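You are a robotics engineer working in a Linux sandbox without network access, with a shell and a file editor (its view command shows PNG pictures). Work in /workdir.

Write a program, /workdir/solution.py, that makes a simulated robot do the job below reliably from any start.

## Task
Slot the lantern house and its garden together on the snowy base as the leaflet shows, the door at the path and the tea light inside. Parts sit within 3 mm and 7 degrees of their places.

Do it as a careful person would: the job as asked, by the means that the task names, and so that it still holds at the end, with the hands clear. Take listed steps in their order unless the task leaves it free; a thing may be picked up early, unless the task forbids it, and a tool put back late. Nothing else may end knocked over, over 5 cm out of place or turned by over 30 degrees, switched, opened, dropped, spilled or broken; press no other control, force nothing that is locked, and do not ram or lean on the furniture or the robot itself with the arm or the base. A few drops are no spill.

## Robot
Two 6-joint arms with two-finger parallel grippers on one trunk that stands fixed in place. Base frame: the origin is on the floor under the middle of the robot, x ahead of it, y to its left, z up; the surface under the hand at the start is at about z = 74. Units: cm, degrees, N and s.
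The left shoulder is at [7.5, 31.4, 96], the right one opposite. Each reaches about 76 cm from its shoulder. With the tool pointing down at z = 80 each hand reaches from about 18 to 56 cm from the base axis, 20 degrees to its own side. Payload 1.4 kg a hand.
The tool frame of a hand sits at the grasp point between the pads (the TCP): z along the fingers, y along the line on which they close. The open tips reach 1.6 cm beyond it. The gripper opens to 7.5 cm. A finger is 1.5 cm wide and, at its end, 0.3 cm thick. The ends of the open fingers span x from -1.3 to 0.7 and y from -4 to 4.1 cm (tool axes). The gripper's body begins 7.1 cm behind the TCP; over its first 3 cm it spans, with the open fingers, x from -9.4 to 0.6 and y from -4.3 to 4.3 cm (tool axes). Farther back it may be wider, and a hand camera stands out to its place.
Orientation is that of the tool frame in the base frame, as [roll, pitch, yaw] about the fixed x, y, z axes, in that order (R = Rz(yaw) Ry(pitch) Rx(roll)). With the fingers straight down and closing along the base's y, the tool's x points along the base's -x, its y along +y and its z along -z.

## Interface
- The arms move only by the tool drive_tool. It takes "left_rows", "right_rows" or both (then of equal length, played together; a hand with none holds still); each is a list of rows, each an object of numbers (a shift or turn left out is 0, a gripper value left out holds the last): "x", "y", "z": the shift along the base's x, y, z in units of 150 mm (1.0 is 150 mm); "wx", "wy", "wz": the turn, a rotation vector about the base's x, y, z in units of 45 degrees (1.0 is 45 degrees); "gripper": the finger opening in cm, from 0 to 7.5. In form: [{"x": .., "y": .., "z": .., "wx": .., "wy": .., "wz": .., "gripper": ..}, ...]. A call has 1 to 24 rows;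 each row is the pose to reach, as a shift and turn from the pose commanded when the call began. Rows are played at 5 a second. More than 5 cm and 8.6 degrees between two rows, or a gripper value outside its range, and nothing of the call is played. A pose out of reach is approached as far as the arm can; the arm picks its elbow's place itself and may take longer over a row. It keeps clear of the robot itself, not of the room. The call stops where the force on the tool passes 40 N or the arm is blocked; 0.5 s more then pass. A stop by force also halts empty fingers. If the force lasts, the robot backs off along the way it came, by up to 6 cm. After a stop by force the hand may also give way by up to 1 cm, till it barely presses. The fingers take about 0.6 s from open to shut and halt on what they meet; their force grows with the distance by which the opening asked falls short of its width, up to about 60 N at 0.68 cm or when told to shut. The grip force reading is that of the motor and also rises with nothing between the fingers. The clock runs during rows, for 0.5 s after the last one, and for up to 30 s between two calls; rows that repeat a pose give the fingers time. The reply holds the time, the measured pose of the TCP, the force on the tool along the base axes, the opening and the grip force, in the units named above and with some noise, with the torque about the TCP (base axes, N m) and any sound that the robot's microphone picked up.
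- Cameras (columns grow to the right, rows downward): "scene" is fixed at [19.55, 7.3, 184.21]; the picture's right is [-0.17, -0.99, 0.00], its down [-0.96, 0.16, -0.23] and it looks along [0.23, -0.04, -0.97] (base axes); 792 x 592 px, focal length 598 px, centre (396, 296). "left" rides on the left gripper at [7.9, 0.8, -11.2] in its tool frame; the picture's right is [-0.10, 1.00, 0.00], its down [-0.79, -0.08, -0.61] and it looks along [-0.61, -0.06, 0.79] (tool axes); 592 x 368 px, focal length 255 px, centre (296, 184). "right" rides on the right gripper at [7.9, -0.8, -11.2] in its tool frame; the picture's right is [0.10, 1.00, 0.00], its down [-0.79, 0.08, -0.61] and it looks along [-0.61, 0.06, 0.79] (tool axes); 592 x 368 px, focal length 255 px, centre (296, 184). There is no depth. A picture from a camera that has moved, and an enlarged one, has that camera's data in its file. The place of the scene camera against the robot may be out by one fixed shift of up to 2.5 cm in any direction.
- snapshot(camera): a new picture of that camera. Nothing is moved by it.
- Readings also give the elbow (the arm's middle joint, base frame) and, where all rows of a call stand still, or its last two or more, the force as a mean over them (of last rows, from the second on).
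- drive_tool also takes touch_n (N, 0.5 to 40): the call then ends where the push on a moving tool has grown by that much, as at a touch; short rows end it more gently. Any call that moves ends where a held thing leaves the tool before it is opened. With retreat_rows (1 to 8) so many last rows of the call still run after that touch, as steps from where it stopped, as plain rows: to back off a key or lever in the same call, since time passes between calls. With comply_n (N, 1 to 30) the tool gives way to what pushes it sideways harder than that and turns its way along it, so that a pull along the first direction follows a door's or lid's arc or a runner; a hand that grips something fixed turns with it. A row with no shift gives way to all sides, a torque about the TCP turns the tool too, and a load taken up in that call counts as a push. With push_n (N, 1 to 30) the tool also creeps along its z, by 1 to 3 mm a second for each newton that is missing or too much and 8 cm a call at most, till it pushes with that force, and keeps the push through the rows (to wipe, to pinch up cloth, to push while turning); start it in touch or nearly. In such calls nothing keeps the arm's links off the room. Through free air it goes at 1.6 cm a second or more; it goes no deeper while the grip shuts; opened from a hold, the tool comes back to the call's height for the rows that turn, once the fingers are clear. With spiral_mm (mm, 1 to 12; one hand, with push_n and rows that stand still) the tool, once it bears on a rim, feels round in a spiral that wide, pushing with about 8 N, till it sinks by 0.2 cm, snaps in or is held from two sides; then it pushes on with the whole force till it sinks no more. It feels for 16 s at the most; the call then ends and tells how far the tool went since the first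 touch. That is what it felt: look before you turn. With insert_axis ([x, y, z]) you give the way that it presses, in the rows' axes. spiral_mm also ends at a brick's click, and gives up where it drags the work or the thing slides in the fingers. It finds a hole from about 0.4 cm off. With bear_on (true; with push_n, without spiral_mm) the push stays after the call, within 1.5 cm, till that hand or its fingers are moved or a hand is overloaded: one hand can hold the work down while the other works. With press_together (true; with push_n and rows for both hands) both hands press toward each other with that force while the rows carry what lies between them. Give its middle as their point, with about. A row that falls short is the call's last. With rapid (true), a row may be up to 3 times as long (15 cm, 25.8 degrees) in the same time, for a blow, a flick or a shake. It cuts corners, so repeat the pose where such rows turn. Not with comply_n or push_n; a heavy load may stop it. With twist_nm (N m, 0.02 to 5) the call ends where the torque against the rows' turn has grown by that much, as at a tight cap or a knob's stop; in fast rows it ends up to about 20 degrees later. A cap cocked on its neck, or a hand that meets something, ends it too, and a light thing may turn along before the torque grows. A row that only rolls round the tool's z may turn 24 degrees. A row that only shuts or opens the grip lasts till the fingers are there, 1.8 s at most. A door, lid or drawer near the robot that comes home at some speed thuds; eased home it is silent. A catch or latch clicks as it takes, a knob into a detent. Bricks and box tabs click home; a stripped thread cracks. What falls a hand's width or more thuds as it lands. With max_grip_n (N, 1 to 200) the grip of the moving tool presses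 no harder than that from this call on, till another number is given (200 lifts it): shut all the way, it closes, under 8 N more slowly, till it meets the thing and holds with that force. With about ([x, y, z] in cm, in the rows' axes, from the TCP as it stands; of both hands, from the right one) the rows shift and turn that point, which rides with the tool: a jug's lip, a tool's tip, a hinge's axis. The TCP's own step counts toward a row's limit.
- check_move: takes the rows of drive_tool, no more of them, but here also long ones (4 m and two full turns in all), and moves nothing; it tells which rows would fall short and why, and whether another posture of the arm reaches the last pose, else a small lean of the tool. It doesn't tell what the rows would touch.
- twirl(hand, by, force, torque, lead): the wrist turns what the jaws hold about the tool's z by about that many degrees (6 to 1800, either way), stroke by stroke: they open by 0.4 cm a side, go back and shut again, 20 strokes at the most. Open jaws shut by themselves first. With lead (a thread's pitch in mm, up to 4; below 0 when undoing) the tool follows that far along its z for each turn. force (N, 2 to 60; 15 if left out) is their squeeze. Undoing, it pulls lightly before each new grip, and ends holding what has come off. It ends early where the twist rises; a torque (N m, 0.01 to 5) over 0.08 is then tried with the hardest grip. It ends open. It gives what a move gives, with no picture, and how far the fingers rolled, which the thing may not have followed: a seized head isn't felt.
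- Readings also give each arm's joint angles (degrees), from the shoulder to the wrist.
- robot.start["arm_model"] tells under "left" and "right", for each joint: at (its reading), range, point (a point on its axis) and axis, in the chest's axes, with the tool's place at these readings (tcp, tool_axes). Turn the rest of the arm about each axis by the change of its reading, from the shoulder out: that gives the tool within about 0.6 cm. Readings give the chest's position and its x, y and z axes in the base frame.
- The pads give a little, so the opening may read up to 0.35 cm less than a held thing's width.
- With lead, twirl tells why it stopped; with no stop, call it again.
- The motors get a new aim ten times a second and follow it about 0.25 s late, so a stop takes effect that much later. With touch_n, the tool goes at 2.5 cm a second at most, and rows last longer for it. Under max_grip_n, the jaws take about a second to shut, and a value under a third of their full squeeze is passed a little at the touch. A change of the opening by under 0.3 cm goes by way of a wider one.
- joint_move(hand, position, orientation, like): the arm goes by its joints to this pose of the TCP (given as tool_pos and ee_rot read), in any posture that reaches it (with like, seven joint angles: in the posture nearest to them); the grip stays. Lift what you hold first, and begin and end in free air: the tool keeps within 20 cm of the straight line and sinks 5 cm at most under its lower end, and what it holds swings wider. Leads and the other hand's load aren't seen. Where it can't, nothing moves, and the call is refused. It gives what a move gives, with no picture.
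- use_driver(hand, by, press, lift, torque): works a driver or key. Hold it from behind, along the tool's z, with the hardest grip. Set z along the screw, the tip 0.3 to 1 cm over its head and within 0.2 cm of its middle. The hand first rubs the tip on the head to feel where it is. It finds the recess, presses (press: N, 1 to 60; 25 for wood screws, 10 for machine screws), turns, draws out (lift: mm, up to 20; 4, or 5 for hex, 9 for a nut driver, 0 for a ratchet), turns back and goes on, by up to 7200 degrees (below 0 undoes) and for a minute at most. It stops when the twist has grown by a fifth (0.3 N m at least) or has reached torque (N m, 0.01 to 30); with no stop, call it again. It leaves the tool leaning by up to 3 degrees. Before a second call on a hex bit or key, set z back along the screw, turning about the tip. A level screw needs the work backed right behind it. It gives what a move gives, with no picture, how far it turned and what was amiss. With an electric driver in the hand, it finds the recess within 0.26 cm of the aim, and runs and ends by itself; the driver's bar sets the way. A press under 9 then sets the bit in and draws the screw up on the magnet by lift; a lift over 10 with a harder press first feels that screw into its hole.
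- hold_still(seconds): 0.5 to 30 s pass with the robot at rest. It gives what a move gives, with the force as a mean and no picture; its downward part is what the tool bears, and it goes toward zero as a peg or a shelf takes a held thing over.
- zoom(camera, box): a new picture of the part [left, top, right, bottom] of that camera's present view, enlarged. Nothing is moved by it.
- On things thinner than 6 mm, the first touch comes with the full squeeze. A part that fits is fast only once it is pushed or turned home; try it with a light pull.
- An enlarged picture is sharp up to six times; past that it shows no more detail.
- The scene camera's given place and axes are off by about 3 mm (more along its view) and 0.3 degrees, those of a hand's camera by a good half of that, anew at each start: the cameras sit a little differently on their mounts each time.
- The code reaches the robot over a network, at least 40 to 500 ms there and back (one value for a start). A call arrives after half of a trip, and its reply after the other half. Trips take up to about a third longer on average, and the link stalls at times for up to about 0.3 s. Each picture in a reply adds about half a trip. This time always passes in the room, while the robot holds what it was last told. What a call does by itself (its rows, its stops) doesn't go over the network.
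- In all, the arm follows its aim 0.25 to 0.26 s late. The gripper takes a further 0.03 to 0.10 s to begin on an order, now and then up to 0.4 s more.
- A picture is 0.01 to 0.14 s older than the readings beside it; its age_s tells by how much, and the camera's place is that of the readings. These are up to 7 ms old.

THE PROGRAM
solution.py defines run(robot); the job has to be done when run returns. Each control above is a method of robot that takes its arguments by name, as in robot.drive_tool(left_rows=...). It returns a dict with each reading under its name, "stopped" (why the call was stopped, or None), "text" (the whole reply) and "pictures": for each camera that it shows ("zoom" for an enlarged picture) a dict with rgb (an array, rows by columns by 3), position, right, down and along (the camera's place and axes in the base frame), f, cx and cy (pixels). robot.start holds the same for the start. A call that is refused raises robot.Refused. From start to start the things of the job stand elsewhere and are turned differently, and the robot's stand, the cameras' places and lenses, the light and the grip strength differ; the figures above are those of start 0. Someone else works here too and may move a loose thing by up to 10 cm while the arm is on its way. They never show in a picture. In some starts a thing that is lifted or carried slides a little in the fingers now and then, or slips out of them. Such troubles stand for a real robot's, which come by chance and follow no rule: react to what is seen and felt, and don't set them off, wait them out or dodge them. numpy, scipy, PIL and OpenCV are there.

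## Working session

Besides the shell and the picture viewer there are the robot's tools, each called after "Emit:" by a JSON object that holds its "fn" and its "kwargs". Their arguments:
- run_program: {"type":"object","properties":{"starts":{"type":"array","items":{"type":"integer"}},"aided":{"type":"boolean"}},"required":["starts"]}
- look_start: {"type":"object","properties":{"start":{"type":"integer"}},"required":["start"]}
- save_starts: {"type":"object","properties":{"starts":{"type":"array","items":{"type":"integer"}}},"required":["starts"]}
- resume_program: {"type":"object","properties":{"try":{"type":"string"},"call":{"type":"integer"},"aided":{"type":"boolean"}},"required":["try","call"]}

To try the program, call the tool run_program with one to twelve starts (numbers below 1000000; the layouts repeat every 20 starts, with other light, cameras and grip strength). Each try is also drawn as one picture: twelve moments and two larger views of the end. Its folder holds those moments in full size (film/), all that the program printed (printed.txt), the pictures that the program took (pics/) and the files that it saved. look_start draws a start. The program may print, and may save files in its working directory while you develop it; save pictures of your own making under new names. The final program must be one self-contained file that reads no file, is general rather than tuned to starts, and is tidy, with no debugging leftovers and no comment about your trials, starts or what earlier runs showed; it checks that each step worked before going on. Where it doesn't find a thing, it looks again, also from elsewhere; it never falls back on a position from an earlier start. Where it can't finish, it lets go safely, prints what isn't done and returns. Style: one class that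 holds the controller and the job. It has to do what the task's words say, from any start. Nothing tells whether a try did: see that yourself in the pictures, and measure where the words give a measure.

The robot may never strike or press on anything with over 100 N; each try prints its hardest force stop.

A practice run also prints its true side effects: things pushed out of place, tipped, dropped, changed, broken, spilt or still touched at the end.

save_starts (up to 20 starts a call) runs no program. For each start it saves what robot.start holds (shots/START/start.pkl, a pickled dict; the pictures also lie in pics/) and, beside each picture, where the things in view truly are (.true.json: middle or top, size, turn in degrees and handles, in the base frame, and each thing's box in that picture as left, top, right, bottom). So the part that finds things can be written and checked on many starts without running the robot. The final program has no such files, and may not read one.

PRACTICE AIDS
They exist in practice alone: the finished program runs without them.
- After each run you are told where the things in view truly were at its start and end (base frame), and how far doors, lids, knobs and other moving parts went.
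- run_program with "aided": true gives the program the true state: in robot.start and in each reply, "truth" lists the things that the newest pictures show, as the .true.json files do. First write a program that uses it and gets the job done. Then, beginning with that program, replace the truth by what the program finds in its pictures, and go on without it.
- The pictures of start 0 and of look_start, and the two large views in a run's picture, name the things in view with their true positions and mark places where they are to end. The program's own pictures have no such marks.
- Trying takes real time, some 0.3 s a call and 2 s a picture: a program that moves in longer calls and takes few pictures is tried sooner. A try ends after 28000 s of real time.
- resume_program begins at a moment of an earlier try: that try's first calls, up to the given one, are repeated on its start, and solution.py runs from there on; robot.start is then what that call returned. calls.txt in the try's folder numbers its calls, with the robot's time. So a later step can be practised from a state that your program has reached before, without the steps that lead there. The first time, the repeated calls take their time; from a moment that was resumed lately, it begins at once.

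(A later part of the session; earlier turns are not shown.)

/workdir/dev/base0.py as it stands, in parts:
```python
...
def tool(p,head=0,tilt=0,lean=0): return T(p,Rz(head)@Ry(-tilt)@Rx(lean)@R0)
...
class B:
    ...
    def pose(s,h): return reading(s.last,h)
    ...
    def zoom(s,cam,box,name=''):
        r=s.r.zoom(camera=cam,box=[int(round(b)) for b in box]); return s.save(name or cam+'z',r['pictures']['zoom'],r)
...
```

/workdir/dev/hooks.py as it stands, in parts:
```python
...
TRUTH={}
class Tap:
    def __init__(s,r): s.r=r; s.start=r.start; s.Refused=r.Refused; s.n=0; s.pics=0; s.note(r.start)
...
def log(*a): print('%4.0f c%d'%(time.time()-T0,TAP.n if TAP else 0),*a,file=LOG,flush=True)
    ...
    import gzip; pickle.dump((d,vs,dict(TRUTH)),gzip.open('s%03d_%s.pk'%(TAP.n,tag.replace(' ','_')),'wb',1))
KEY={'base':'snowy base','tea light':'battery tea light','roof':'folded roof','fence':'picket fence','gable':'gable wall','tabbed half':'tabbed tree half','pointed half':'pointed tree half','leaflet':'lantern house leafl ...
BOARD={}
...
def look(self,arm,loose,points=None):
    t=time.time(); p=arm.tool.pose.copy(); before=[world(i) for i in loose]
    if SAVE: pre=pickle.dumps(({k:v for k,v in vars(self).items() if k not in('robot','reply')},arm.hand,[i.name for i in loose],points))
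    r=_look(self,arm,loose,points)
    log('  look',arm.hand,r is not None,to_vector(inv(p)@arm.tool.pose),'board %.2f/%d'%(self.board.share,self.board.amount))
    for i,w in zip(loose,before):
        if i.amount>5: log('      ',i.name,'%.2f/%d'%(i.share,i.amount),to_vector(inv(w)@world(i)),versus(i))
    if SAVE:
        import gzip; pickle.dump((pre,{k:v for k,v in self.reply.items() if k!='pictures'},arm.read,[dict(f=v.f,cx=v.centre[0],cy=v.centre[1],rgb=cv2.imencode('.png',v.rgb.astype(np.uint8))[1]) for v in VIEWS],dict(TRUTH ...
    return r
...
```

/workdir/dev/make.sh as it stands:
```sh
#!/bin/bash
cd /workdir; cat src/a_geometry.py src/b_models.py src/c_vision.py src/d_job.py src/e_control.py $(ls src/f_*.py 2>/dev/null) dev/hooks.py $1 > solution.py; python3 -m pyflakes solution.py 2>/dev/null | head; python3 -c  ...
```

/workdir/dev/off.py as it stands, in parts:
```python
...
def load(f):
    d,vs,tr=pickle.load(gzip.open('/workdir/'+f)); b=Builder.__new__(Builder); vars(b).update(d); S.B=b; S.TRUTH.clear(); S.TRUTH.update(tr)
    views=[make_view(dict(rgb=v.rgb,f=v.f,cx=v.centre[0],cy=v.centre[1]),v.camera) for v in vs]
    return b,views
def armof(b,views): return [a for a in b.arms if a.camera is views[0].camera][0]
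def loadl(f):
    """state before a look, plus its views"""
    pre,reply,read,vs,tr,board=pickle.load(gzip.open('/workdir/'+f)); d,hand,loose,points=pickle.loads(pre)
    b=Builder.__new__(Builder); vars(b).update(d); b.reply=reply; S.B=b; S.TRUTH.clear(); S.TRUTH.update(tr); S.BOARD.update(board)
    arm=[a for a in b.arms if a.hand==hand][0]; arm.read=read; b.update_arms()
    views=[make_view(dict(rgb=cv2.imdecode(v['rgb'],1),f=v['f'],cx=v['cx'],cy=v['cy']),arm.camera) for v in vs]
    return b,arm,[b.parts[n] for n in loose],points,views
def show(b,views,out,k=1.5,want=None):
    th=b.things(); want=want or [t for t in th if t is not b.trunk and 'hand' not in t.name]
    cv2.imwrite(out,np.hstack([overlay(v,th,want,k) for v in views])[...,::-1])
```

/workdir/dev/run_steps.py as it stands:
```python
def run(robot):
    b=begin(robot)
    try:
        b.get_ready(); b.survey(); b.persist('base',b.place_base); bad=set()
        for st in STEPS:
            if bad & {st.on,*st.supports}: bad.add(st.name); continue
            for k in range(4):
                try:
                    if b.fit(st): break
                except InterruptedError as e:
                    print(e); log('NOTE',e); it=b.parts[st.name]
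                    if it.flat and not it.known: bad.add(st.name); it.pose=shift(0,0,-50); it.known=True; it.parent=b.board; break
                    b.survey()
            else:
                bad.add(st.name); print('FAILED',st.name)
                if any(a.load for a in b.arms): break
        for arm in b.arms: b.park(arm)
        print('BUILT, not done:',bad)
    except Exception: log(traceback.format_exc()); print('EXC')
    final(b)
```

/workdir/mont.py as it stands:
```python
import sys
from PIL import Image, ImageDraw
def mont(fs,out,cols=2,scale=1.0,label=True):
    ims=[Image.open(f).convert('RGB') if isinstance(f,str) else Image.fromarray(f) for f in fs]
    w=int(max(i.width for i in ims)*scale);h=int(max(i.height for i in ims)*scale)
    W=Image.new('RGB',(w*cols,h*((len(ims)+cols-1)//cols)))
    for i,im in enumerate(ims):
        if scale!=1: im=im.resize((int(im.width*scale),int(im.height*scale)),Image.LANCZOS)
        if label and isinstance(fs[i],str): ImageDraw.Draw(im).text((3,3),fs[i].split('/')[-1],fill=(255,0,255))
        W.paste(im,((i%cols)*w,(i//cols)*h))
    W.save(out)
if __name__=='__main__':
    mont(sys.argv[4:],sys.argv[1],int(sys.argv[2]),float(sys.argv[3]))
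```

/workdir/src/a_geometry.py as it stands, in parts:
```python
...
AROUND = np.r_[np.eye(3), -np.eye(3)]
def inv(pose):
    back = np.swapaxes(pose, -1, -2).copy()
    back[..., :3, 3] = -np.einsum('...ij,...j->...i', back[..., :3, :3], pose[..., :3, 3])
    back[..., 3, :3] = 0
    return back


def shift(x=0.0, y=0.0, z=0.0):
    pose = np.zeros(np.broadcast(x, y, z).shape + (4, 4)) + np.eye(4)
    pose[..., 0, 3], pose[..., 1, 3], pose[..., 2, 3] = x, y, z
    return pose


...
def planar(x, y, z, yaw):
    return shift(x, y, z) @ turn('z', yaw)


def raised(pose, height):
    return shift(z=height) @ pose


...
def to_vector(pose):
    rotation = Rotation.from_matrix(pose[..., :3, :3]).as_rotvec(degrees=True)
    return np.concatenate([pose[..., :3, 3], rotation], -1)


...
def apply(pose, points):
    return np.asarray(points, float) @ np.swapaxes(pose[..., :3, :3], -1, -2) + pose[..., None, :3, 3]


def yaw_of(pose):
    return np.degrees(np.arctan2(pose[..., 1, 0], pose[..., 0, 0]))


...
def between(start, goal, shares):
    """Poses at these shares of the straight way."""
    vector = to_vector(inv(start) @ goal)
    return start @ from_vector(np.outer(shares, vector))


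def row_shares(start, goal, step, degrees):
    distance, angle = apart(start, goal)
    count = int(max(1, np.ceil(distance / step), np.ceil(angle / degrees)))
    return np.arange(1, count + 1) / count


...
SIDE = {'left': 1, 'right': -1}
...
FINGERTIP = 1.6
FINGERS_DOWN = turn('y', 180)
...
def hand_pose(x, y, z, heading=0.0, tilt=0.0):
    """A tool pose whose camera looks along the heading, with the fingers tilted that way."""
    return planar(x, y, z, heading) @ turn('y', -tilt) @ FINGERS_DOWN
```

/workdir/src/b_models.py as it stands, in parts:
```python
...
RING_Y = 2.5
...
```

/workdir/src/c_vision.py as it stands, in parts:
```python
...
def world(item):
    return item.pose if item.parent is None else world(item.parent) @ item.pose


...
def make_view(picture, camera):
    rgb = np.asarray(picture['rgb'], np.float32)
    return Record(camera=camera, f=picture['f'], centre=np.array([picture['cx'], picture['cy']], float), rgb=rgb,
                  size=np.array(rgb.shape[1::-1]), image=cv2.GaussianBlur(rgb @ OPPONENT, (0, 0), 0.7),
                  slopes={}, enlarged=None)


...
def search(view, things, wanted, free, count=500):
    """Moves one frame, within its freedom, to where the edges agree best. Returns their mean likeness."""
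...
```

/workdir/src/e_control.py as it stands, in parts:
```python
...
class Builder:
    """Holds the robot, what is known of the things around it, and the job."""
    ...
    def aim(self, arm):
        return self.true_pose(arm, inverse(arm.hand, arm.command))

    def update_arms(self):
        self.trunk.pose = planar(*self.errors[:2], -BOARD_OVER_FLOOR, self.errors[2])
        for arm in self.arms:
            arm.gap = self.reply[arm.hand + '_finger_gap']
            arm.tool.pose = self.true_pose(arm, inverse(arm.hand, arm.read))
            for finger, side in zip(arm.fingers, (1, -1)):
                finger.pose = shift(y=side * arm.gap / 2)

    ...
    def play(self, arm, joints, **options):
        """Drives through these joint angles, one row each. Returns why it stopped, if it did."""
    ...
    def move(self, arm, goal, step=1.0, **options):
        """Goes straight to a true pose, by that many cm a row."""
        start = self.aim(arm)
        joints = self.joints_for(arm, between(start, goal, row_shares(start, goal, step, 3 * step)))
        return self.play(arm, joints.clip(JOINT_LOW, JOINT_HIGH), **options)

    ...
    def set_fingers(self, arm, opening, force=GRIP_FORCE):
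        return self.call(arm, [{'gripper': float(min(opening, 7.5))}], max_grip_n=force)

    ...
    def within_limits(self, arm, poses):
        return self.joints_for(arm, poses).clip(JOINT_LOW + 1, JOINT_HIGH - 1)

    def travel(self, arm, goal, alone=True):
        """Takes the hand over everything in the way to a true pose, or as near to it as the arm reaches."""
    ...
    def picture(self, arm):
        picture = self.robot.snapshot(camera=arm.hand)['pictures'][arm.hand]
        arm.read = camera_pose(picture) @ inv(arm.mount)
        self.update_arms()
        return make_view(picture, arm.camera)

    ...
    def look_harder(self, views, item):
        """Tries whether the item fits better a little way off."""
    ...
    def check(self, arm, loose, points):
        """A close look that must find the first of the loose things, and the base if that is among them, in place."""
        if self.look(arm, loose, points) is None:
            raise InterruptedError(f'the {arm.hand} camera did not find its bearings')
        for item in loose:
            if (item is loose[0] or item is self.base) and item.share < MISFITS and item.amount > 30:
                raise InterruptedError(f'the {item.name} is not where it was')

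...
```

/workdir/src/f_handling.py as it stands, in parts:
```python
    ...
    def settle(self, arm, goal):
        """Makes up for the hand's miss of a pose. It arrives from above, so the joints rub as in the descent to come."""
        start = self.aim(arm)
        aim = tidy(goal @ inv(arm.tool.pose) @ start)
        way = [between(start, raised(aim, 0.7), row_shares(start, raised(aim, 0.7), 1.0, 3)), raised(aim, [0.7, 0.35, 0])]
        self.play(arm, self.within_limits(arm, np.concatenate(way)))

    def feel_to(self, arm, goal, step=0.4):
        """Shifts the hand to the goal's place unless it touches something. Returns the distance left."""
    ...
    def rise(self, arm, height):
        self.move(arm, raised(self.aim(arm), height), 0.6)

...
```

View /tmp/m.png

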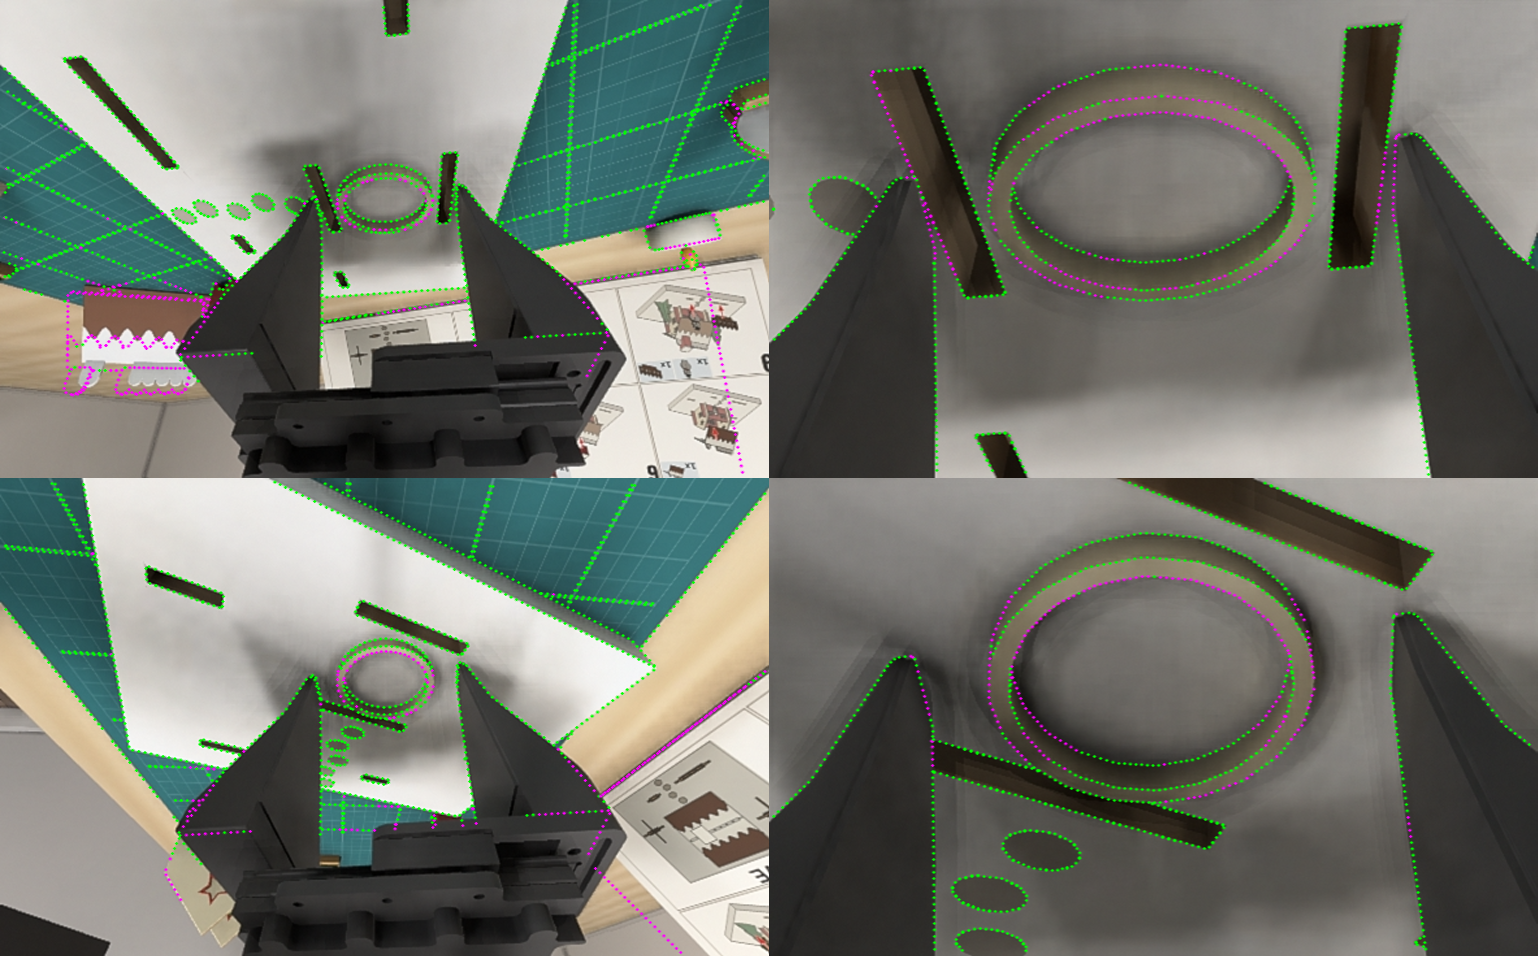

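```bash
cd /workdir; python3 - <<'E'
import re
s=open('dev/hooks.py').read()
# compact state
s=s.replace("""KEY={'base'""","""def pack(b):
    nm=lambda p:None if p is None else p.name
    return dict(errors=b.errors.copy(),doubt=b.doubt.copy(),leaflet=(b.leaflet.pose,b.leaflet.share,b.leaflet.amount),
        arms=[dict(command=a.command,read=a.read,mount=a.mount,cam=a.camera.pose,load=nm(a.load),width=a.width,parked=a.parked) for a in b.arms],
        parts={n:dict(pose=i.pose,parent=nm(i.parent),known=i.known,lead=i.lead,share=i.share,amount=i.amount) for n,i in b.parts.items()})
def unpack(st,robot,reply):
    b=Builder.__new__(Builder)
    fake=Record(start=dict(reply,pictures={h:dict(position=[0,0,0],right=[1,0,0],down=[0,1,0],along=[0,0,1]) for h in SIDE}))
    Builder.__init__(b,fake); b.robot=robot; b.errors,b.doubt=st['errors'],st['doubt']; b.leaflet.pose,b.leaflet.share,b.leaflet.amount=st['leaflet']
    frames={**b.frames,**{a.tool.name:a.tool for a in b.arms},None:None}
    for a,d in zip(b.arms,st['arms']):
        a.command,a.read,a.mount,a.camera.pose,a.load,a.width,a.parked=d['command'],d['read'],d['mount'],d['cam'],frames[d['load']],d['width'],d['parked']
    for n,d in st['parts'].items():
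        i=b.parts[n]; i.pose,i.parent,i.known,i.lead,i.share,i.amount=d['pose'],frames[d['parent']],d['known'],d['lead'],d['share'],d['amount']
    b.update_arms(); return b
def read_look(f):
    import gzip
    pre,reply,read,vs,tr,board=pickle.load(gzip.open(f)); d,hand,loose,points=pickle.loads(pre)
    if 'trunk' in d: d=pack(Record(**d))
    return d,hand,loose,points,reply,read,vs,tr,board
def resume(robot,f):
    global TAP,B
    d,hand,loose,points,reply,read,vs,tr,board=read_look('/workdir/runs/'+f)
    TRUTH.update(tr); BOARD.update(board); TAP=Tap(robot); TAP.n=int(f[-6:-3])-len(vs); B=unpack(d,TAP,reply)
    arm=[a for a in B.arms if a.hand==hand][0]; B.look(arm,[B.parts[n] for n in loose],points); return B,arm
def shot(arm,tag,zoom=None):
    p=TAP.snapshot(camera=arm.hand)['pictures'][arm.hand]
    if zoom is not None: p=TAP.zoom(camera=arm.hand,box=zoom)['pictures']['zoom']
    cv2.imwrite('x%03d_%s.png'%(TAP.n,tag),np.asarray(p['rgb'])[...,::-1])
KEY={'base'""")
s=s.replace("pre=pickle.dumps(({k:v for k,v in vars(self).items() if k not in('robot','reply')},arm.hand","pre=pickle.dumps((pack(self),arm.hand")
s=s.replace("rgb=cv2.imencode('.png',v.rgb.astype(np.uint8))[1]","rgb=cv2.imencode('.png',v.rgb.astype(np.uint8),[16,1])[1]")
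open('dev/hooks.py','w').write(s)
s=open('dev/off.py').read()
a=s.index('def loadl'); z=s.index('def show')
s=s[:a]+'''def loadl(f):
    """state before a look, plus its views"""
    d,hand,loose,points,reply,read,vs,tr,board=read_look('/workdir/'+f)
    b=unpack(d,None,reply); S.B=b; S.TRUTH.clear(); S.TRUTH.update(tr); S.BOARD.update(board)
    arm=[a for a in b.arms if a.hand==hand][0]; arm.read=read; b.update_arms()
    views=[make_view(dict(rgb=cv2.imdecode(v['rgb'],1),f=v['f'],cx=v['cx'],cy=v['cy']),arm.camera) for v in vs]
    return b,arm,[b.parts[n] for n in loose],points,views
'''+s[z:]
open('dev/off.py','w').write(s)
E
cat > dev/run_x.py <<'E'
def run(robot):
    b,arm=resume(robot,'012_start25/l079.pk')
    def st(tag): print(tag,'tool',to_vector(inv(world(b.base))@arm.tool.pose@shift(z=FINGERTIP)@FINGERS_DOWN),'gap',arm.gap,'F',b.reply['left_force'],'T',b.reply['left_ft_torque'],'grip',b.reply['left_grip_force'],TRUTH['snowy base'][0]['centre'],TRUTH['snowy base'][0]['yaw'],b.reply['stopped'])
    st('before')
    b.set_fingers(arm,0); st('closed'); shot(arm,'closed',[200,90,390,208])
    base=world(b.base); rel=inv(base)@arm.tool.pose; goal=planar(-9,0,2.2,120)
    path=between(base,goal,row_shares(base,goal,0.8,3))
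    for k in range(0,12,2):
        b.play(arm,b.within_limits(arm,raised(path[k:k+2]@rel,0.05))); shot(arm,'m%d'%k,[200,90,390,208]); st('row %d'%k)
E
dev/make.sh dev/run_x.py
```

```text
(no output)
```

Emit:
{"fn": "resume_program", "kwargs": {"try": "012_start25", "call": 77, "aided": true}}

```text
start 25: the program ran to its end; ended at 154 s after 23 calls; force stops 0; side effects: none; picture: runs/013_start25/film.png
truly, at the start (base frame, cm): snowy base middle [50.6, 6.1, 76.2], turned -19.0 degrees; battery tea light middle [65.6, 23.8, 76.3], turned 98.0 degrees; door wall middle [37.5, 28.5, 78.2], turned -90.0 degrees; window wall middle [43.0, 28.5, 78.2], turned -90.0 degrees; gable wall middle [40.5, -9.5, 79.5], turned 0.0 degrees; gable wall middle [40.5, -14.7, 79.5], turned 0.0 degrees; folded roof middle [59.7, -18.1, 78.3], turned -132.0 degrees; chimney middle [58.5, -8.2, 76.9], turned 2.0 degrees; tabbed tree half middle [48.5, 33.0, 78.8], turned -90.0 degrees; pointed tree half middle [38.5, -20.2, 79.0], turned 0.0 degrees; tabbed tree half middle [48.5, 24.5, 78.8], turned -90.0 degrees; pointed tree half middle [47.0, -20.2, 79.0], turned 0.0 degrees; picket fence middle [54.5, 32.5, 76.8], turned -90.0 degrees; snowman middle [54.5, 24.0, 78.1], turned -90.0 degrees; teal project board middle [49.5, 7.0, 74.9], turned -90.0 degrees
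truly, at the end (base frame, cm): snowy base middle [50.6, 6.1, 76.2], turned -19.0 degrees; battery tea light middle [65.6, 23.8, 76.3], turned 98.0 degrees; window wall middle [43.0, 28.5, 78.2], turned -90.0 degrees; gable wall middle [40.5, -9.5, 79.5], turned 0.0 degrees; gable wall middle [40.5, -14.7, 79.5], turned 0.0 degrees; folded roof middle [59.7, -18.1, 78.3], turned -132.0 degrees; chimney middle [58.5, -8.2, 76.9], turned 2.0 degrees; tabbed tree half middle [48.5, 33.0, 78.8], turned -90.0 degrees; pointed tree half middle [38.5, -20.2, 79.0], turned 0.0 degrees; tabbed tree half middle [48.5, 24.5, 78.8], turned -90.0 degrees; pointed tree half middle [47.0, -20.2, 79.0], turned 0.0 degrees; picket fence middle [54.5, 32.5, 76.8], turned -90.0 degrees; snowman middle [54.5, 24.0, 78.1], turned -90.0 degrees; teal project board middle [49.5, 7.0, 74.9], turned -90.0 degrees; lantern house leaflet middle [83.2, 10.6, 87.3], turned -95.0 degrees
before tool [  0.01   2.53   0.12  -4.97  -9.09 -59.77] gap 6.34 F [2.7, -1.0, 4.0] T [-0.02, 0.1, 0.03] grip 0.0 [50.6, 6.1, 76.2] -19.0 None
closed tool [  0.03   2.52   0.1   -5.24  -8.92 -59.74] gap 4.24 F [0.2, -0.4, 1.6] T [0.04, -0.01, -0.05] grip 35.9 [50.6, 6.1, 76.2] -19.0 None
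row 0 tool [ -0.08   2.52   0.18  -4.11  -9.91 -55.63] gap 4.27 F [4.6, -1.1, 1.3] T [0.0, 0.06, -0.16] grip 35.7 [50.6, 6.1, 76.2] -19.0 None
row 2 tool [ -0.42   2.51   0.18  -3.03 -10.61 -47.27] gap 4.12 F [4.7, 0.4, 2.4] T [-0.07, 0.19, 0.19] grip 34.9 [50.6, 6.1, 76.2] -19.0 None
row 4 tool [ -0.58   2.57   0.23  -1.59 -11.51 -43.81] gap 4.12 F [5.1, 0.1, 2.1] T [0.0, 0.05, -0.11] grip 34.4 [50.6, 6.1, 76.2] -19.0 None
row 6 tool [ -1.15   2.48   0.59  -0.86 -11.82 -37.58] gap 1.8 F [-2.5, 1.4, -0.2] T [-0.01, -0.03, -0.03] grip 0.1 [50.6, 6.1, 76.2] -19.0 stopped in row 2 (left hand): the held thing left the tool; the commanded pose is now the measured one
row 8 tool [ -2.32   1.78   0.41  -2.   -11.77 -30.94] gap 0.01 F [2.9, -1.0, 2.9] T [0.04, 0.0, -0.03] grip 45.6 [50.6, 6.1, 76.2] -19.0 None
row 10 tool [ -3.66   1.59   0.1   -1.48 -10.55 -24.89] gap 0.01 F [-2.6, 2.2, 0.6] T [0.0, -0.01, -0.03] grip 47.0 [50.6, 6.1, 76.2] -19.0 None
```

```bash
cd /workdir; ls runs/013_start25/; python3 -c "
from mont import mont; import glob
mont(sorted(glob.glob('runs/013_start25/x*.png'))[:6],'/tmp/m.png',3,0.85)"
```

```text
calls.txt
film
film.png
l079.pk
log.txt
pics
printed.txt
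solution.py
x082_closed.png
x085_m0.png
x088_m2.png
x091_m4.png
x094_m6.png
x097_m8.png
x100_m10.png
```

View /tmp/m.png

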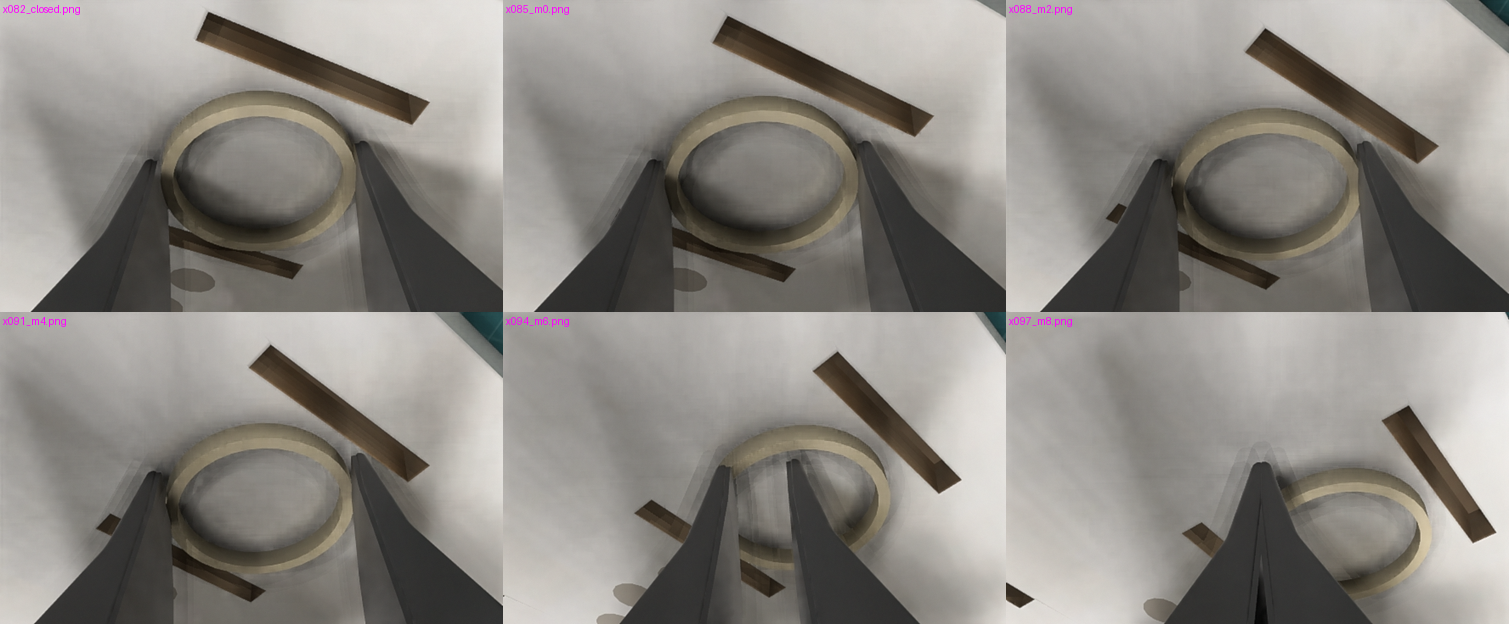

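```bash
cd /workdir; cat > dev/run_x.py <<'E'
def run(robot):
    b,arm=resume(robot,'012_start25/l079.pk')
    def st(tag): print(tag,'tool',to_vector(inv(world(b.base))@arm.tool.pose@shift(z=FINGERTIP)@FINGERS_DOWN),'gap',arm.gap,'F',b.reply['left_force'],'T',b.reply['left_ft_torque'],'grip',b.reply['left_grip_force'],TRUTH['snowy base'][0]['centre'],TRUTH['snowy base'][0]['yaw'],b.reply['stopped'])
    b.base.pose[2,3]=2.2
    b.move(arm,raised(b.aim(arm),-0.3),0.1,touch_n=5); st('down')
    b.set_fingers(arm,0,200); st('closed')
    base=world(b.base); rel=inv(base)@b.aim(arm); goal=planar(-9,0,2.2,120)
    path=between(base,goal,row_shares(base,goal,0.8,3))
    for k in range(0,8,2):
        b.play(arm,b.within_limits(arm,path[k:k+2]@rel)); shot(arm,'m%d'%k,[200,90,390,208]); st('row %d'%k)
    b.set_fingers(arm,5.3); b.rise(arm,3); b.look(arm,[b.base]); b.look_harder([b.picture(arm)],b.base); b.look(arm,[b.base]); st('up')
    g=hand_pose(0,RING_Y,-0.6,0,10)@shift(z=-FINGERTIP)
    over=lambda h:raised(b.base.pose@g,h)
    b.travel(arm,over(3)); b.move(arm,over(1.2)); 
    for k in range(3):
        b.check(arm,[b.base],apply(over(0),3*AROUND)); st('hover'); b.settle(arm,over(1.2))
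    b.check(arm,[b.base],apply(over(0),3*AROUND)); st('hover')
    print(b.feel_to(arm,over(0),0.2)); st('in'); shot(arm,'in',[200,90,390,208])
    b.set_fingers(arm,0,35); st('closed')
    base=world(b.base); rel=inv(base)@b.aim(arm); goal=planar(-7,0,2.2,yaw_of(base)-60)
    path=between(base,goal,row_shares(base,goal,0.8,3))
    for k in range(0,len(path),5):
        b.play(arm,b.within_limits(arm,path[k:k+5]@rel)); shot(arm,'s%d'%k,[200,90,390,208]); b.base.pose=path[min(k+4,len(path)-1)]; st('row %d'%k); print('   want',to_vector(BOARD['pose']@b.base.pose))
E
dev/make.sh dev/run_x.py
```

```text
(no output)
```

Emit:
{"fn": "resume_program", "kwargs": {"try": "012_start25", "call": 77, "aided": true}}

```text
start 25: the program ran to its end; ended at 188 s after 55 calls; force stops 0; side effects: lantern base is still touched; picture: runs/014_start25/film.png
truly, at the start (base frame, cm): snowy base middle [50.6, 6.1, 76.2], turned -19.0 degrees; battery tea light middle [65.6, 23.8, 76.3], turned 98.0 degrees; door wall middle [37.5, 28.5, 78.2], turned -90.0 degrees; window wall middle [43.0, 28.5, 78.2], turned -90.0 degrees; gable wall middle [40.5, -9.5, 79.5], turned 0.0 degrees; gable wall middle [40.5, -14.7, 79.5], turned 0.0 degrees; folded roof middle [59.7, -18.1, 78.3], turned -132.0 degrees; chimney middle [58.5, -8.2, 76.9], turned 2.0 degrees; tabbed tree half middle [48.5, 33.0, 78.8], turned -90.0 degrees; pointed tree half middle [38.5, -20.2, 79.0], turned 0.0 degrees; tabbed tree half middle [48.5, 24.5, 78.8], turned -90.0 degrees; pointed tree half middle [47.0, -20.2, 79.0], turned 0.0 degrees; picket fence middle [54.5, 32.5, 76.8], turned -90.0 degrees; snowman middle [54.5, 24.0, 78.1], turned -90.0 degrees; teal project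 board middle [49.5, 7.0, 74.9], turned -90.0 degrees
truly, at the end (base frame, cm): snowy base middle [48.7, 6.2, 76.2], turned -31.0 degrees; battery tea light middle [65.6, 23.8, 76.3], turned 98.0 degrees; door wall middle [37.5, 28.5, 78.2], turned -90.0 degrees; window wall middle [43.0, 28.5, 78.2], turned -90.0 degrees; gable wall middle [40.5, -9.5, 79.5], turned 0.0 degrees; gable wall middle [40.5, -14.7, 79.5], turned 0.0 degrees; folded roof middle [59.7, -18.1, 78.3], turned -132.0 degrees; chimney middle [58.5, -8.2, 76.9], turned 2.0 degrees; tabbed tree half middle [48.5, 33.0, 78.8], turned -90.0 degrees; pointed tree half middle [38.5, -20.2, 79.0], turned 0.0 degrees; tabbed tree half middle [48.5, 24.5, 78.8], turned -90.0 degrees; pointed tree half middle [47.0, -20.2, 79.0], turned 0.0 degrees; picket fence middle [54.5, 32.5, 76.8], turned -90.0 degrees; snowman middle [54.5, 24.0, 78.1], turned -90.0 degrees; teal project board middle [49.5, 7.0, 74.9], turned -90.0 degrees; lantern house leaflet middle [83.2, 10.6, 87.3], turned -95.0 degrees
ow 2 tool [ -0.82   2.68   0.17  -3.04  -9.71 -48.51] gap 4.21 F [4.8, 0.1, 1.7] T [-0.1, 0.16, 0.2] grip 59.3 [50.3, 6.6, 76.2] -14.0 None
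row 4 tool [ -1.07   2.67   0.24  -1.67 -10.9  -42.67] gap 4.12 F [8.4, 0.4, 1.5] T [-0.06, 0.35, 0.1] grip 53.4 [50.2, 6.5, 76.2] -15.0 None
row 6 tool [ -1.53   2.58   0.22  -0.87 -11.41 -38.2 ] gap 4.13 F [-0.8, 2.4, -0.6] T [0.03, -0.04, -0.23] grip 53.4 [49.9, 6.4, 76.2] -13.0 None
up tool [ -1.79   2.49   2.86  -3.01  -9.17 -41.87] gap 5.31 F [1.1, -0.3, -1.2] T [0.04, -0.05, -0.02] grip 0.0 [49.9, 6.4, 76.2] -13.0 None
hover tool [-0.22  2.37  0.65 -0.51 -9.66 -0.41] gap 5.31 F [-0.1, 0.0, 0.7] T [0.0, 0.02, 0.02] grip 0.1 [49.9, 6.4, 76.2] -13.0 None
hover tool [-0.02  2.52  0.53 -0.02 -9.81  0.03] gap 5.31 F [1.2, 0.5, 0.5] T [-0.02, 0.06, 0.03] grip 0.1 [49.9, 6.4, 76.2] -13.0 None
hover tool [ 0.08  2.5   0.62  0.   -9.79  0.04] gap 5.31 F [-4.0, 1.6, 0.9] T [0.01, 0.03, 0.01] grip 0.0 [49.9, 6.4, 76.2] -13.0 None
hover tool [  0.11   2.6    0.57   0.18 -10.45   0.09] gap 5.31 F [-0.6, 1.1, 0.9] T [-0.03, 0.01, 0.02] grip 0.1 [49.9, 6.4, 76.2] -13.0 None
0.24613010307132382
in tool [  0.01   2.39  -0.38   0.09 -10.65  -0.04] gap 5.28 F [-1.0, 0.2, 1.9] T [0.01, 0.01, 0.06] grip 0.1 [49.9, 6.4, 76.2] -13.0 None
closed tool [  0.02   2.45  -0.39  -0.   -10.55   0.05] gap 5.21 F [-1.5, 0.0, 3.1] T [0.11, 0.01, 0.02] grip 35.6 [49.9, 6.4, 76.2] -13.0 None
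row 0 tool [  1.11   2.67  -0.36   0.73 -12.62   4.5 ] gap 5.23 F [3.7, -0.6, 2.8] T [-0.07, 0.01, 0.63] grip 38.3 [49.6, 6.3, 76.2] -19.0 None
   want [ 48.15   6.56  77.1   -0.02  -0.01 -27.26]
row 5 tool [  1.67   3.12   0.11   1.7  -14.23   1.27] gap 4.4 F [6.3, 2.0, 9.4] T [-0.22, 0.26, 0.08] grip 0.1 [48.6, 6.1, 76.2] -31.0 None
   want [ 46.39   6.7   77.1   -0.01  -0.   -41.54]
row 10 tool [  1.75   3.9    0.21   3.96 -14.14   0.48] gap 1.9 F [-3.8, 1.5, 0.8] T [-0.05, 0.03, -0.02] grip 0.0 [48.7, 6.1, 76.2] -31.0 stopped in row 5 (left hand): the held thing left the tool; the commanded pose is now the measured one
   want [ 44.62   6.84  77.1   -0.01  -0.   -55.83]
row 15 tool [  1.31   4.81   0.07   5.33 -13.13   0.64] gap 0.35 F [6.0, 0.2, 6.3] T [-0.08, -0.02, 0.16] grip 35.3 [48.7, 6.2, 76.2] -31.0 None
   want [ 42.85   6.97  77.1   -0.    -0.   -70.12]
row 20 tool [  1.1    5.17   0.07   6.18 -12.65  -0.43] gap 0.35 F [6.9, 0.6, 6.2] T [-0.06, -0.03, 0.02] grip 35.1 [48.7, 6.2, 76.2] -31.0 None
   want [ 42.5    7.    77.1   -0.    -0.   -72.97]
```

```bash
cd /workdir; cat > dev/run_x.py <<'E'
def run(robot):
    b,arm=resume(robot,'012_start25/l079.pk')
    def st(tag): print(tag,'tool',to_vector(inv(world(b.base))@arm.tool.pose@shift(z=FINGERTIP)@FINGERS_DOWN),'gap',arm.gap,'F',b.reply['left_force'],'T',b.reply['left_ft_torque'],TRUTH['snowy base'][0]['centre'],TRUTH['snowy base'][0]['yaw'],TRUTH['snowy base'][0]['tilt'],(b.reply['stopped'] or '')[20:50])
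    b.base.pose[2,3]=2.2
    b.move(arm,raised(b.aim(arm),-0.3),0.1,touch_n=5); st('down')
    b.set_fingers(arm,0,200); st('closed')
    base=world(b.base); 
    b.move(arm,raised(b.aim(arm),0.9),0.2); shot(arm,'lift'); st('lift')
    rel=inv(base)@b.aim(arm); goal=planar(-9,0,2.2,120)
    path=between(base,goal,row_shares(base,goal,0.8,3))
    for k in range(0,len(path),8):
        b.play(arm,b.within_limits(arm,path[k:k+8]@rel)); shot(arm,'s%d'%k); b.base.pose=path[min(k+7,len(path)-1)]; st('row %d'%k); print('   want',to_vector(BOARD['pose']@b.base.pose)[[0,1,5]])
E
dev/make.sh dev/run_x.py
```

```text
(no output)
```

Emit:
{"fn": "resume_program", "kwargs": {"try": "012_start25", "call": 77, "aided": true}}

```text
start 25: the program ran to its end; ended at 163 s after 18 calls; force stops 0; side effects: lantern base is still touched; picture: runs/015_start25/film.png
truly, at the start (base frame, cm): snowy base middle [50.6, 6.1, 76.2], turned -19.0 degrees; battery tea light middle [65.6, 23.8, 76.3], turned 98.0 degrees; door wall middle [37.5, 28.5, 78.2], turned -90.0 degrees; window wall middle [43.0, 28.5, 78.2], turned -90.0 degrees; gable wall middle [40.5, -9.5, 79.5], turned 0.0 degrees; gable wall middle [40.5, -14.7, 79.5], turned 0.0 degrees; folded roof middle [59.7, -18.1, 78.3], turned -132.0 degrees; chimney middle [58.5, -8.2, 76.9], turned 2.0 degrees; tabbed tree half middle [48.5, 33.0, 78.8], turned -90.0 degrees; pointed tree half middle [38.5, -20.2, 79.0], turned 0.0 degrees; tabbed tree half middle [48.5, 24.5, 78.8], turned -90.0 degrees; pointed tree half middle [47.0, -20.2, 79.0], turned 0.0 degrees; picket fence middle [54.5, 32.5, 76.8], turned -90.0 degrees; snowman middle [54.5, 24.0, 78.1], turned -90.0 degrees; teal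 project board middle [49.5, 7.0, 74.9], turned -90.0 degrees
truly, at the end (base frame, cm): snowy base middle [40.6, 7.5, 76.7], turned 119.0 degrees; battery tea light middle [65.6, 23.8, 76.3], turned 98.0 degrees; door wall middle [37.5, 28.5, 78.2], turned -90.0 degrees; window wall middle [43.0, 28.5, 78.2], turned -90.0 degrees; gable wall middle [40.5, -9.5, 79.5], turned 0.0 degrees; gable wall middle [40.5, -14.7, 79.5], turned 0.0 degrees; folded roof middle [59.7, -18.1, 78.3], turned -132.0 degrees; chimney middle [58.5, -8.2, 76.9], turned 2.0 degrees; tabbed tree half middle [48.5, 33.0, 78.8], turned -90.0 degrees; pointed tree half middle [38.5, -20.2, 79.0], turned 0.0 degrees; tabbed tree half middle [48.5, 24.5, 78.8], turned -90.0 degrees; pointed tree half middle [47.0, -20.2, 79.0], turned 0.0 degrees; picket fence middle [54.5, 32.5, 76.8], turned -90.0 degrees; snowman middle [54.5, 24.0, 78.1], turned -90.0 degrees; teal project board middle [49.5, 7.0, 74.9], turned -90.0 degrees; lantern house leaflet middle [83.2, 10.6, 87.3], turned -95.0 degrees
down tool [  0.07   2.53   0.16  -5.15  -9.14 -59.81] gap 6.29 F [-1.3, 1.2, 0.8] T [0.01, 0.0, 0.01] [50.6, 6.1, 76.2] -19.0 0 ft hand): the force on the too
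closed tool [  0.03   2.51   0.15  -5.27  -8.94 -59.83] gap 4.22 F [1.6, 0.2, 1.3] T [0.03, 0.02, -0.01] [50.6, 6.1, 76.2] -19.0 0 
lift tool [  0.06   2.48   0.54  -5.2   -9.02 -59.81] gap 4.22 F [1.6, -1.0, -5.0] T [0.05, -0.1, 0.02] [50.6, 6.1, 76.4] -19.0 1 
row 0 tool [ -0.12   2.44   0.52  -5.6   -8.77 -60.49] gap 4.22 F [-0.9, 1.4, -5.0] T [0.1, -0.05, -0.04] [48.7, 6.2, 76.5] 4.0 1 
   want [48.89  6.25  4.83]
row 8 tool [ -0.05   2.41   0.65  -5.58  -8.68 -60.62] gap 4.22 F [2.9, -1.6, -3.9] T [0.05, -0.05, -0.09] [47.1, 6.4, 76.6] 27.0 2 
   want [47.17  6.4  28.46]
row 16 tool [ -0.03   2.47   0.71  -5.3   -8.91 -60.61] gap 4.22 F [4.1, -2.3, -5.0] T [0.05, 0.08, -0.1] [45.4, 6.7, 76.6] 51.0 2 
   want [45.45  6.56 52.08]
row 24 tool [  0.09   2.57   0.68  -5.3   -8.99 -60.72] gap 4.22 F [1.8, -0.9, -4.9] T [0.03, 0.05, -0.12] [43.7, 7.0, 76.6] 75.0 2 
   want [43.73  6.71 75.7 ]
row 32 tool [  0.22   2.63   0.75  -4.99  -9.28 -60.42] gap 4.22 F [-0.9, 1.0, -4.2] T [0.06, 0.05, -0.06] [41.9, 7.3, 76.7] 98.0 2 
   want [42.01  6.87 99.33]
row 40 tool [  0.18   2.37   0.78  -5.48  -9.1  -60.67] gap 4.22 F [3.1, 0.5, -3.3] T [0.06, 0.06, -0.14] [40.6, 7.5, 76.7] 119.0 2 
   want [ 40.5   7.  120. ]
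```

```bash
cd /workdir; python3 - <<'E'
import glob,re
for d in sorted(glob.glob('runs/012_*')):
    L=open(d+'/log.txt').read().split('\n'); step=None
    for i,l in enumerate(L):
        if 'STEP' in l: step=l.split('STEP')[1].split('[')[0].strip()
        if 'released' in l:
            name=re.match(r'(.*) (base|roof|board) ',step+' ').group(1)
            rows=[x for x in L[i-8:i] if re.search(r'c\d+ +'+name+' ',x)]
            f=lambda x:re.sub(' +',' ',re.search(r'(\d\.\d\d/\d+)',x).group(1)+' '+(re.search(r'err (\[.*?\])',x).group(1) if 'err' in x else ''))
            v=[float(t) for t in re.search(r'\[(.*?)\]',l).group(1).split()]
            if max(map(abs,v[:3]))>0.25 or max(map(abs,v[3:]))>4: print(d[-2:],l.split()[1],step,re.sub(' +',' ',l.split('released')[1]),'|',' | '.join(f(x) for x in rows[-2:]))
E
```

```text
21 c249 tea light base left 3.9  [ -0.1 0.12 -0.15 -0.41 -0.71 -11.57] 0.70 | 0.56/208 [-0.19 0.14 0.07] | 0.70/86 [-0.08 0.29 -0.12]
21 c487 roof base right 1.2  [ 0.17 -0.39 0.1 -0.31 -0.62 -0.4 ] 0.81 | 0.90/443 [-0.11 0.01 0.24] | 0.81/438 [-0.08 0.38 0.16]
24 c574 roof base right 1.4  [ 0.64 -0.22 0.14 -0.05 -0.37 0.34] 0.85 | 0.87/449 [-0.04 0.09 0.12] | 0.85/433 [-0.03 0.54 0.09]
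24 c627 roof base left 0.8  [-0.55 0.29 0.2 0.11 0.51 -0.32] 0.80 | 0.87/451 [-0.04 0.09 0.24] | 0.80/416 [-0.1 -0.5 0.25]
24 c678 roof base left 0.8  [-0.41 0.28 0.17 0.08 0.51 -0.34] 0.79 | 0.88/455 [0.02 0.07 0.24] | 0.79/411 [-0.06 -0.47 0.23]
24 c725 roof base left 0.8  [-0.52 0.25 0.17 0.01 0.46 -0.47] 0.80 | 0.89/452 [-0.02 0.13 0.24] | 0.80/410 [-0.09 -0.37 0.22]
24 c1072 fence base left 0.7  [-0.3 0.35 0.32 1.37 1.1 -0.61] 0.56 | 0.59/363 [-0.01 0.08 -0.05] | 0.56/266 [-0.15 -0.3 0.27]
29 c78 chimney board left 0.6  [ 0.37 0.08 -0.02 0.91 0.04 -0.57] 0.02 | 0.03/182 [-23.05 38.51 74.93] | 0.02/108 [-23.02 38.36 74.88]
34 c399 roof base right 1.2  [ 0.43 -0.4 0.13 -0.04 -0.4 -0.61] 0.65 | 0.92/495 [ 0.07 -0.08 0.14] | 0.65/441 [0.13 0.44 0.09]
34 c444 roof base left 0.8  [-0.48 0.3 0.16 0.24 0.5 -0.28] 0.75 | 0.87/437 [0.01 0.06 0.14] | 0.75/429 [-0.04 -0.56 0.12]
34 c488 roof base left 0.8  [-0.58 0.29 0.16 0.24 0.47 -0.27] 0.73 | 0.90/451 [-0.02 0.05 0.14] | 0.73/426 [-0.07 -0.54 0.11]
34 c526 roof base left 0.8  [-0.53 0.32 0.17 0.21 0.47 -0.43] 0.75 | 0.89/446 [-0.07 0.09 0.24] | 0.75/430 [-0.12 -0.52 0.22]
38 c80 chimney board right 0.5  [-0.07 -0.26 -0.02 0.54 -0.54 0.2 ] 0.00 | 0.17/190 [-18.16 1.33 74.67] | 0.00/77 [-18.09 1.32 74.68]
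```

```bash
cd /workdir; for s in 31 32 24 34; do echo == $s; grep FINAL runs/012_start$s/log.txt | cut -c6-; done | head -30; awk '/STEP second tabbed/{f=1} f' runs/012_start32/log.txt | cut -c6-190 | sed 's/  */ /g' | grep -vE 'look' | head -44
```

```text
== 31
== 32
== 24
== 34
c547 STEP second tabbed half base left 0.9 [ 0. 0. 5.7 15.69 -0. 179.32]
c552 second tabbed half 0.46/277 [0. 0. 0. 0. 0. 0.] err [-0.05 -0.05 0. ] yaw -90.0/-90.1 tilt 0.0/0
c556 second tabbed half 0.48/260 [0. 0. 0. 0. 0. 0.] err [-0.05 -0.05 0. ] yaw -90.0/-90.1 tilt 0.0/0
c559 second tabbed half 0.49/245 [0. 0. 0. 0. 0. 0.] err [-0.05 -0.05 0. ] yaw -90.0/-90.1 tilt 0.0/0
c569 base 0.75/276 [-0.1 -0.05 -0. 0. 0. 0.05] err [-0.14 -0.07 0.36] yaw 176.6/176.9 tilt 0.0/0
c576 base 0.70/290 [ 0.04 0.07 -0. 0. 0. 0.16] err [-0.19 -0.14 0.36] yaw 176.8/176.9 tilt 0.0/0
c578 second tabbed half 0.86/124 [ 0.04 -0.06 0.23 -0.96 -0.12 0. ] err [-0.01 -0.02 0.24] yaw 176.8/176.9 tilt 1.1/1
c578 hover [-0.1 -0.53 0.38 -1.01 0.33 -0.01]
c581 base 0.68/297 [ 0. 0. -0. 0. 0. -0.01] err [-0.19 -0.14 0.36] yaw 176.8/176.9 tilt 0.0/0
c581 hover [-0.08 -0.1 0.04 -0.12 -0.12 -0.1 ]
c584 base 0.71/300 [-0. 0. -0. 0. 0. -0.] err [-0.19 -0.14 0.36] yaw 176.8/176.9 tilt 0.0/0
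c584 hover [-0.05 -0.09 0.05 0.14 0.16 0.01]
c587 base 0.75/303 [-0.04 -0.01 -0. 0. 0. 0.09] err [-0.15 -0.14 0.36] yaw 176.8/176.9 tilt 0.0/0
c587 hover [-0.03 0.03 0.01 0.13 -0.02 -0.07]
c588 ! stopped in row 4 (left hand): the force on the tool changed by as much as was asked; the commanded pose now lies on the row's line, as far along as th
c589 ! stopped in row 2 (left hand): the force on the tool changed by as much as was asked; the commanded pose now lies on the row's line, as far along as th
c589 seated [ 0.04 0.12 0.87 0.22 -0.06 -0.04] F [-1.3, 0.8, 2.2]
c593 base 0.69/297 [ 0.06 0.01 -0. 0. 0. -0.07] err [-0.2 -0.14 0.36] yaw 176.8/176.9 tilt 0.0/0
c595 second tabbed half 0.87/136 [-0. 0. 0. -0.33 -0.04 0.06] err [-0.04 0.05 0.21] yaw 176.8/176.9 tilt 0.7/0
c595 hover [ 0.09 -0.05 0.35 -0.58 -0.3 0.05]
c598 base 0.69/302 [-0.01 -0. -0. 0. 0. -0.01] err [-0.19 -0.14 0.36] yaw 176.8/176.9 tilt 0.0/0
c598 hover [ 0.03 -0.01 0.2 -0.04 0.1 -0.08]
c601 base 0.69/294 [ 0. 0. -0. 0. 0. -0.01] err [-0.2 -0.15 0.36] yaw 176.8/176.9 tilt 0.0/0
c601 hover [-0.05 0.02 -0.06 -0.05 0.12 -0.09]
c602 ! stopped in row 3 (left hand): the force on the tool changed by as much as was asked; the commanded pose now lies on the row's line, as far along as th
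c603 ! stopped in row 2 (left hand): the force on the tool changed by as much as was asked; the commanded pose now lies on the row's line, as far along as th
c603 seated [ 0.05 0.07 0.89 -0.05 -0.15 -0.18] F [0.7, -0.7, 1.6]
c607 base 0.67/301 [ 0. -0. -0. 0. 0. 0.03] err [-0.2 -0.14 0.36] yaw 176.8/176.9 tilt 0.0/0
c609 second tabbed half 0.82/130 [ 0.01 0.02 -0.01 -0.14 -0.08 0.1 ] err [-0.06 0.05 0.23] yaw 176.8/176.9 tilt 0.3/1
c609 hover [-0.13 -0.05 0.37 0.16 0.22 0.01]
c612 base 0.70/296 [-0.01 -0. -0. 0. 0. -0.01] err [-0.19 -0.14 0.36] yaw 176.8/176.9 tilt 0.0/0
c612 hover [-0.03 -0.17 0.08 0.26 0.22 0.02]
c615 base 0.70/296 [ 0.01 0. -0. 0. 0. 0.06] err [-0.2 -0.14 0.36] yaw 176.8/176.9 tilt 0.0/0
c615 hover [ 0.06 -0.08 0.05 -0.14 -0.08 0.05]
c618 base 0.67/301 [-0.01 0. -0. 0. 0. -0.02] err [-0.2 -0.14 0.36] yaw 176.8/176.9 tilt 0.0/0
c618 hover [-0. 0. 0.01 -0.13 -0.1 0.07]
c619 ! stopped in row 4 (left hand): the force on the tool changed by as much as was asked; the commanded pose now lies on the row's line, as far along as th
c620 ! stopped in row 2 (left hand): the force on the tool changed by as much as was asked; the commanded pose now lies on the row's line, as far along as th
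c620 seated [ 0.1 0.27 0.89 -0.11 -0.23 -0.03] F [-0.1, 0.8, -0.2]
c624 base 0.68/305 [ 0.01 -0. -0. -0. 0. -0.06] err [-0.2 -0.14 0.36] yaw 176.7/176.9 tilt 0.0/0
c626 second tabbed half 0.86/135 [0. 0.03 0.02 0.14 0.02 0.18] err [-0.08 0.06 0.15] yaw 176.9/176.9 tilt 0.2/1
c626 hover [ 0.02 0.18 0.19 -0.06 -0.14 0.17]
c629 base 0.69/291 [-0.01 -0. -0. 0. 0. 0.01] err [-0.2 -0.14 0.36] yaw 176.8/176.9 tilt 0.0/0
c629 hover [-0.04 0.02 0.26 0.37 0.56 0.17]
```

```bash
cd /workdir; export OMP_NUM_THREADS=1; dev/make.sh dev/run_steps.py; cat > /tmp/bt.py <<'E'
import sys; sys.path.insert(0,'/workdir')
from dev.off import *
import glob
for d in sorted(glob.glob('/workdir/runs/01[012]_*')+glob.glob('/workdir/runs/009_*')):
    fs=sorted(glob.glob(d+'/l*.pk'),key=lambda f:int(f.split('/l')[-1][:-3]))
    out=[]
    for f in (fs[3],fs[len(fs)//2],fs[-1]):
        try: pre,reply,read,vs,tr,board=pickle.load(gzip.open(f))
        except Exception as e: continue
        if 'snowy base' not in tr: continue
        t=tr['snowy base'][0]; c=apply(inv(board['pose']),[t['centre']])[0]; yaw=t['yaw']-yaw_of(board['pose'])
        ext=abs(apply(planar(*c[:2],0,yaw),[(x,y,0) for x in(11,-11) for y in (8,-8)])[:,0]).max()-14.95
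        out.append('(%.0f %.0f z%.1f yaw%.0f over %.1f tilt %s)'%(*c,yaw,ext,t['tilt']))
    print(d[-11:],*out)
E
python3 /tmp/bt.py
```

```text
Traceback (most recent call last):
  File "/tmp/bt.py", line 7, in <module>
    for f in (fs[3],fs[len(fs)//2],fs[-1]):
              ~~^^^
IndexError: list index out of range
```

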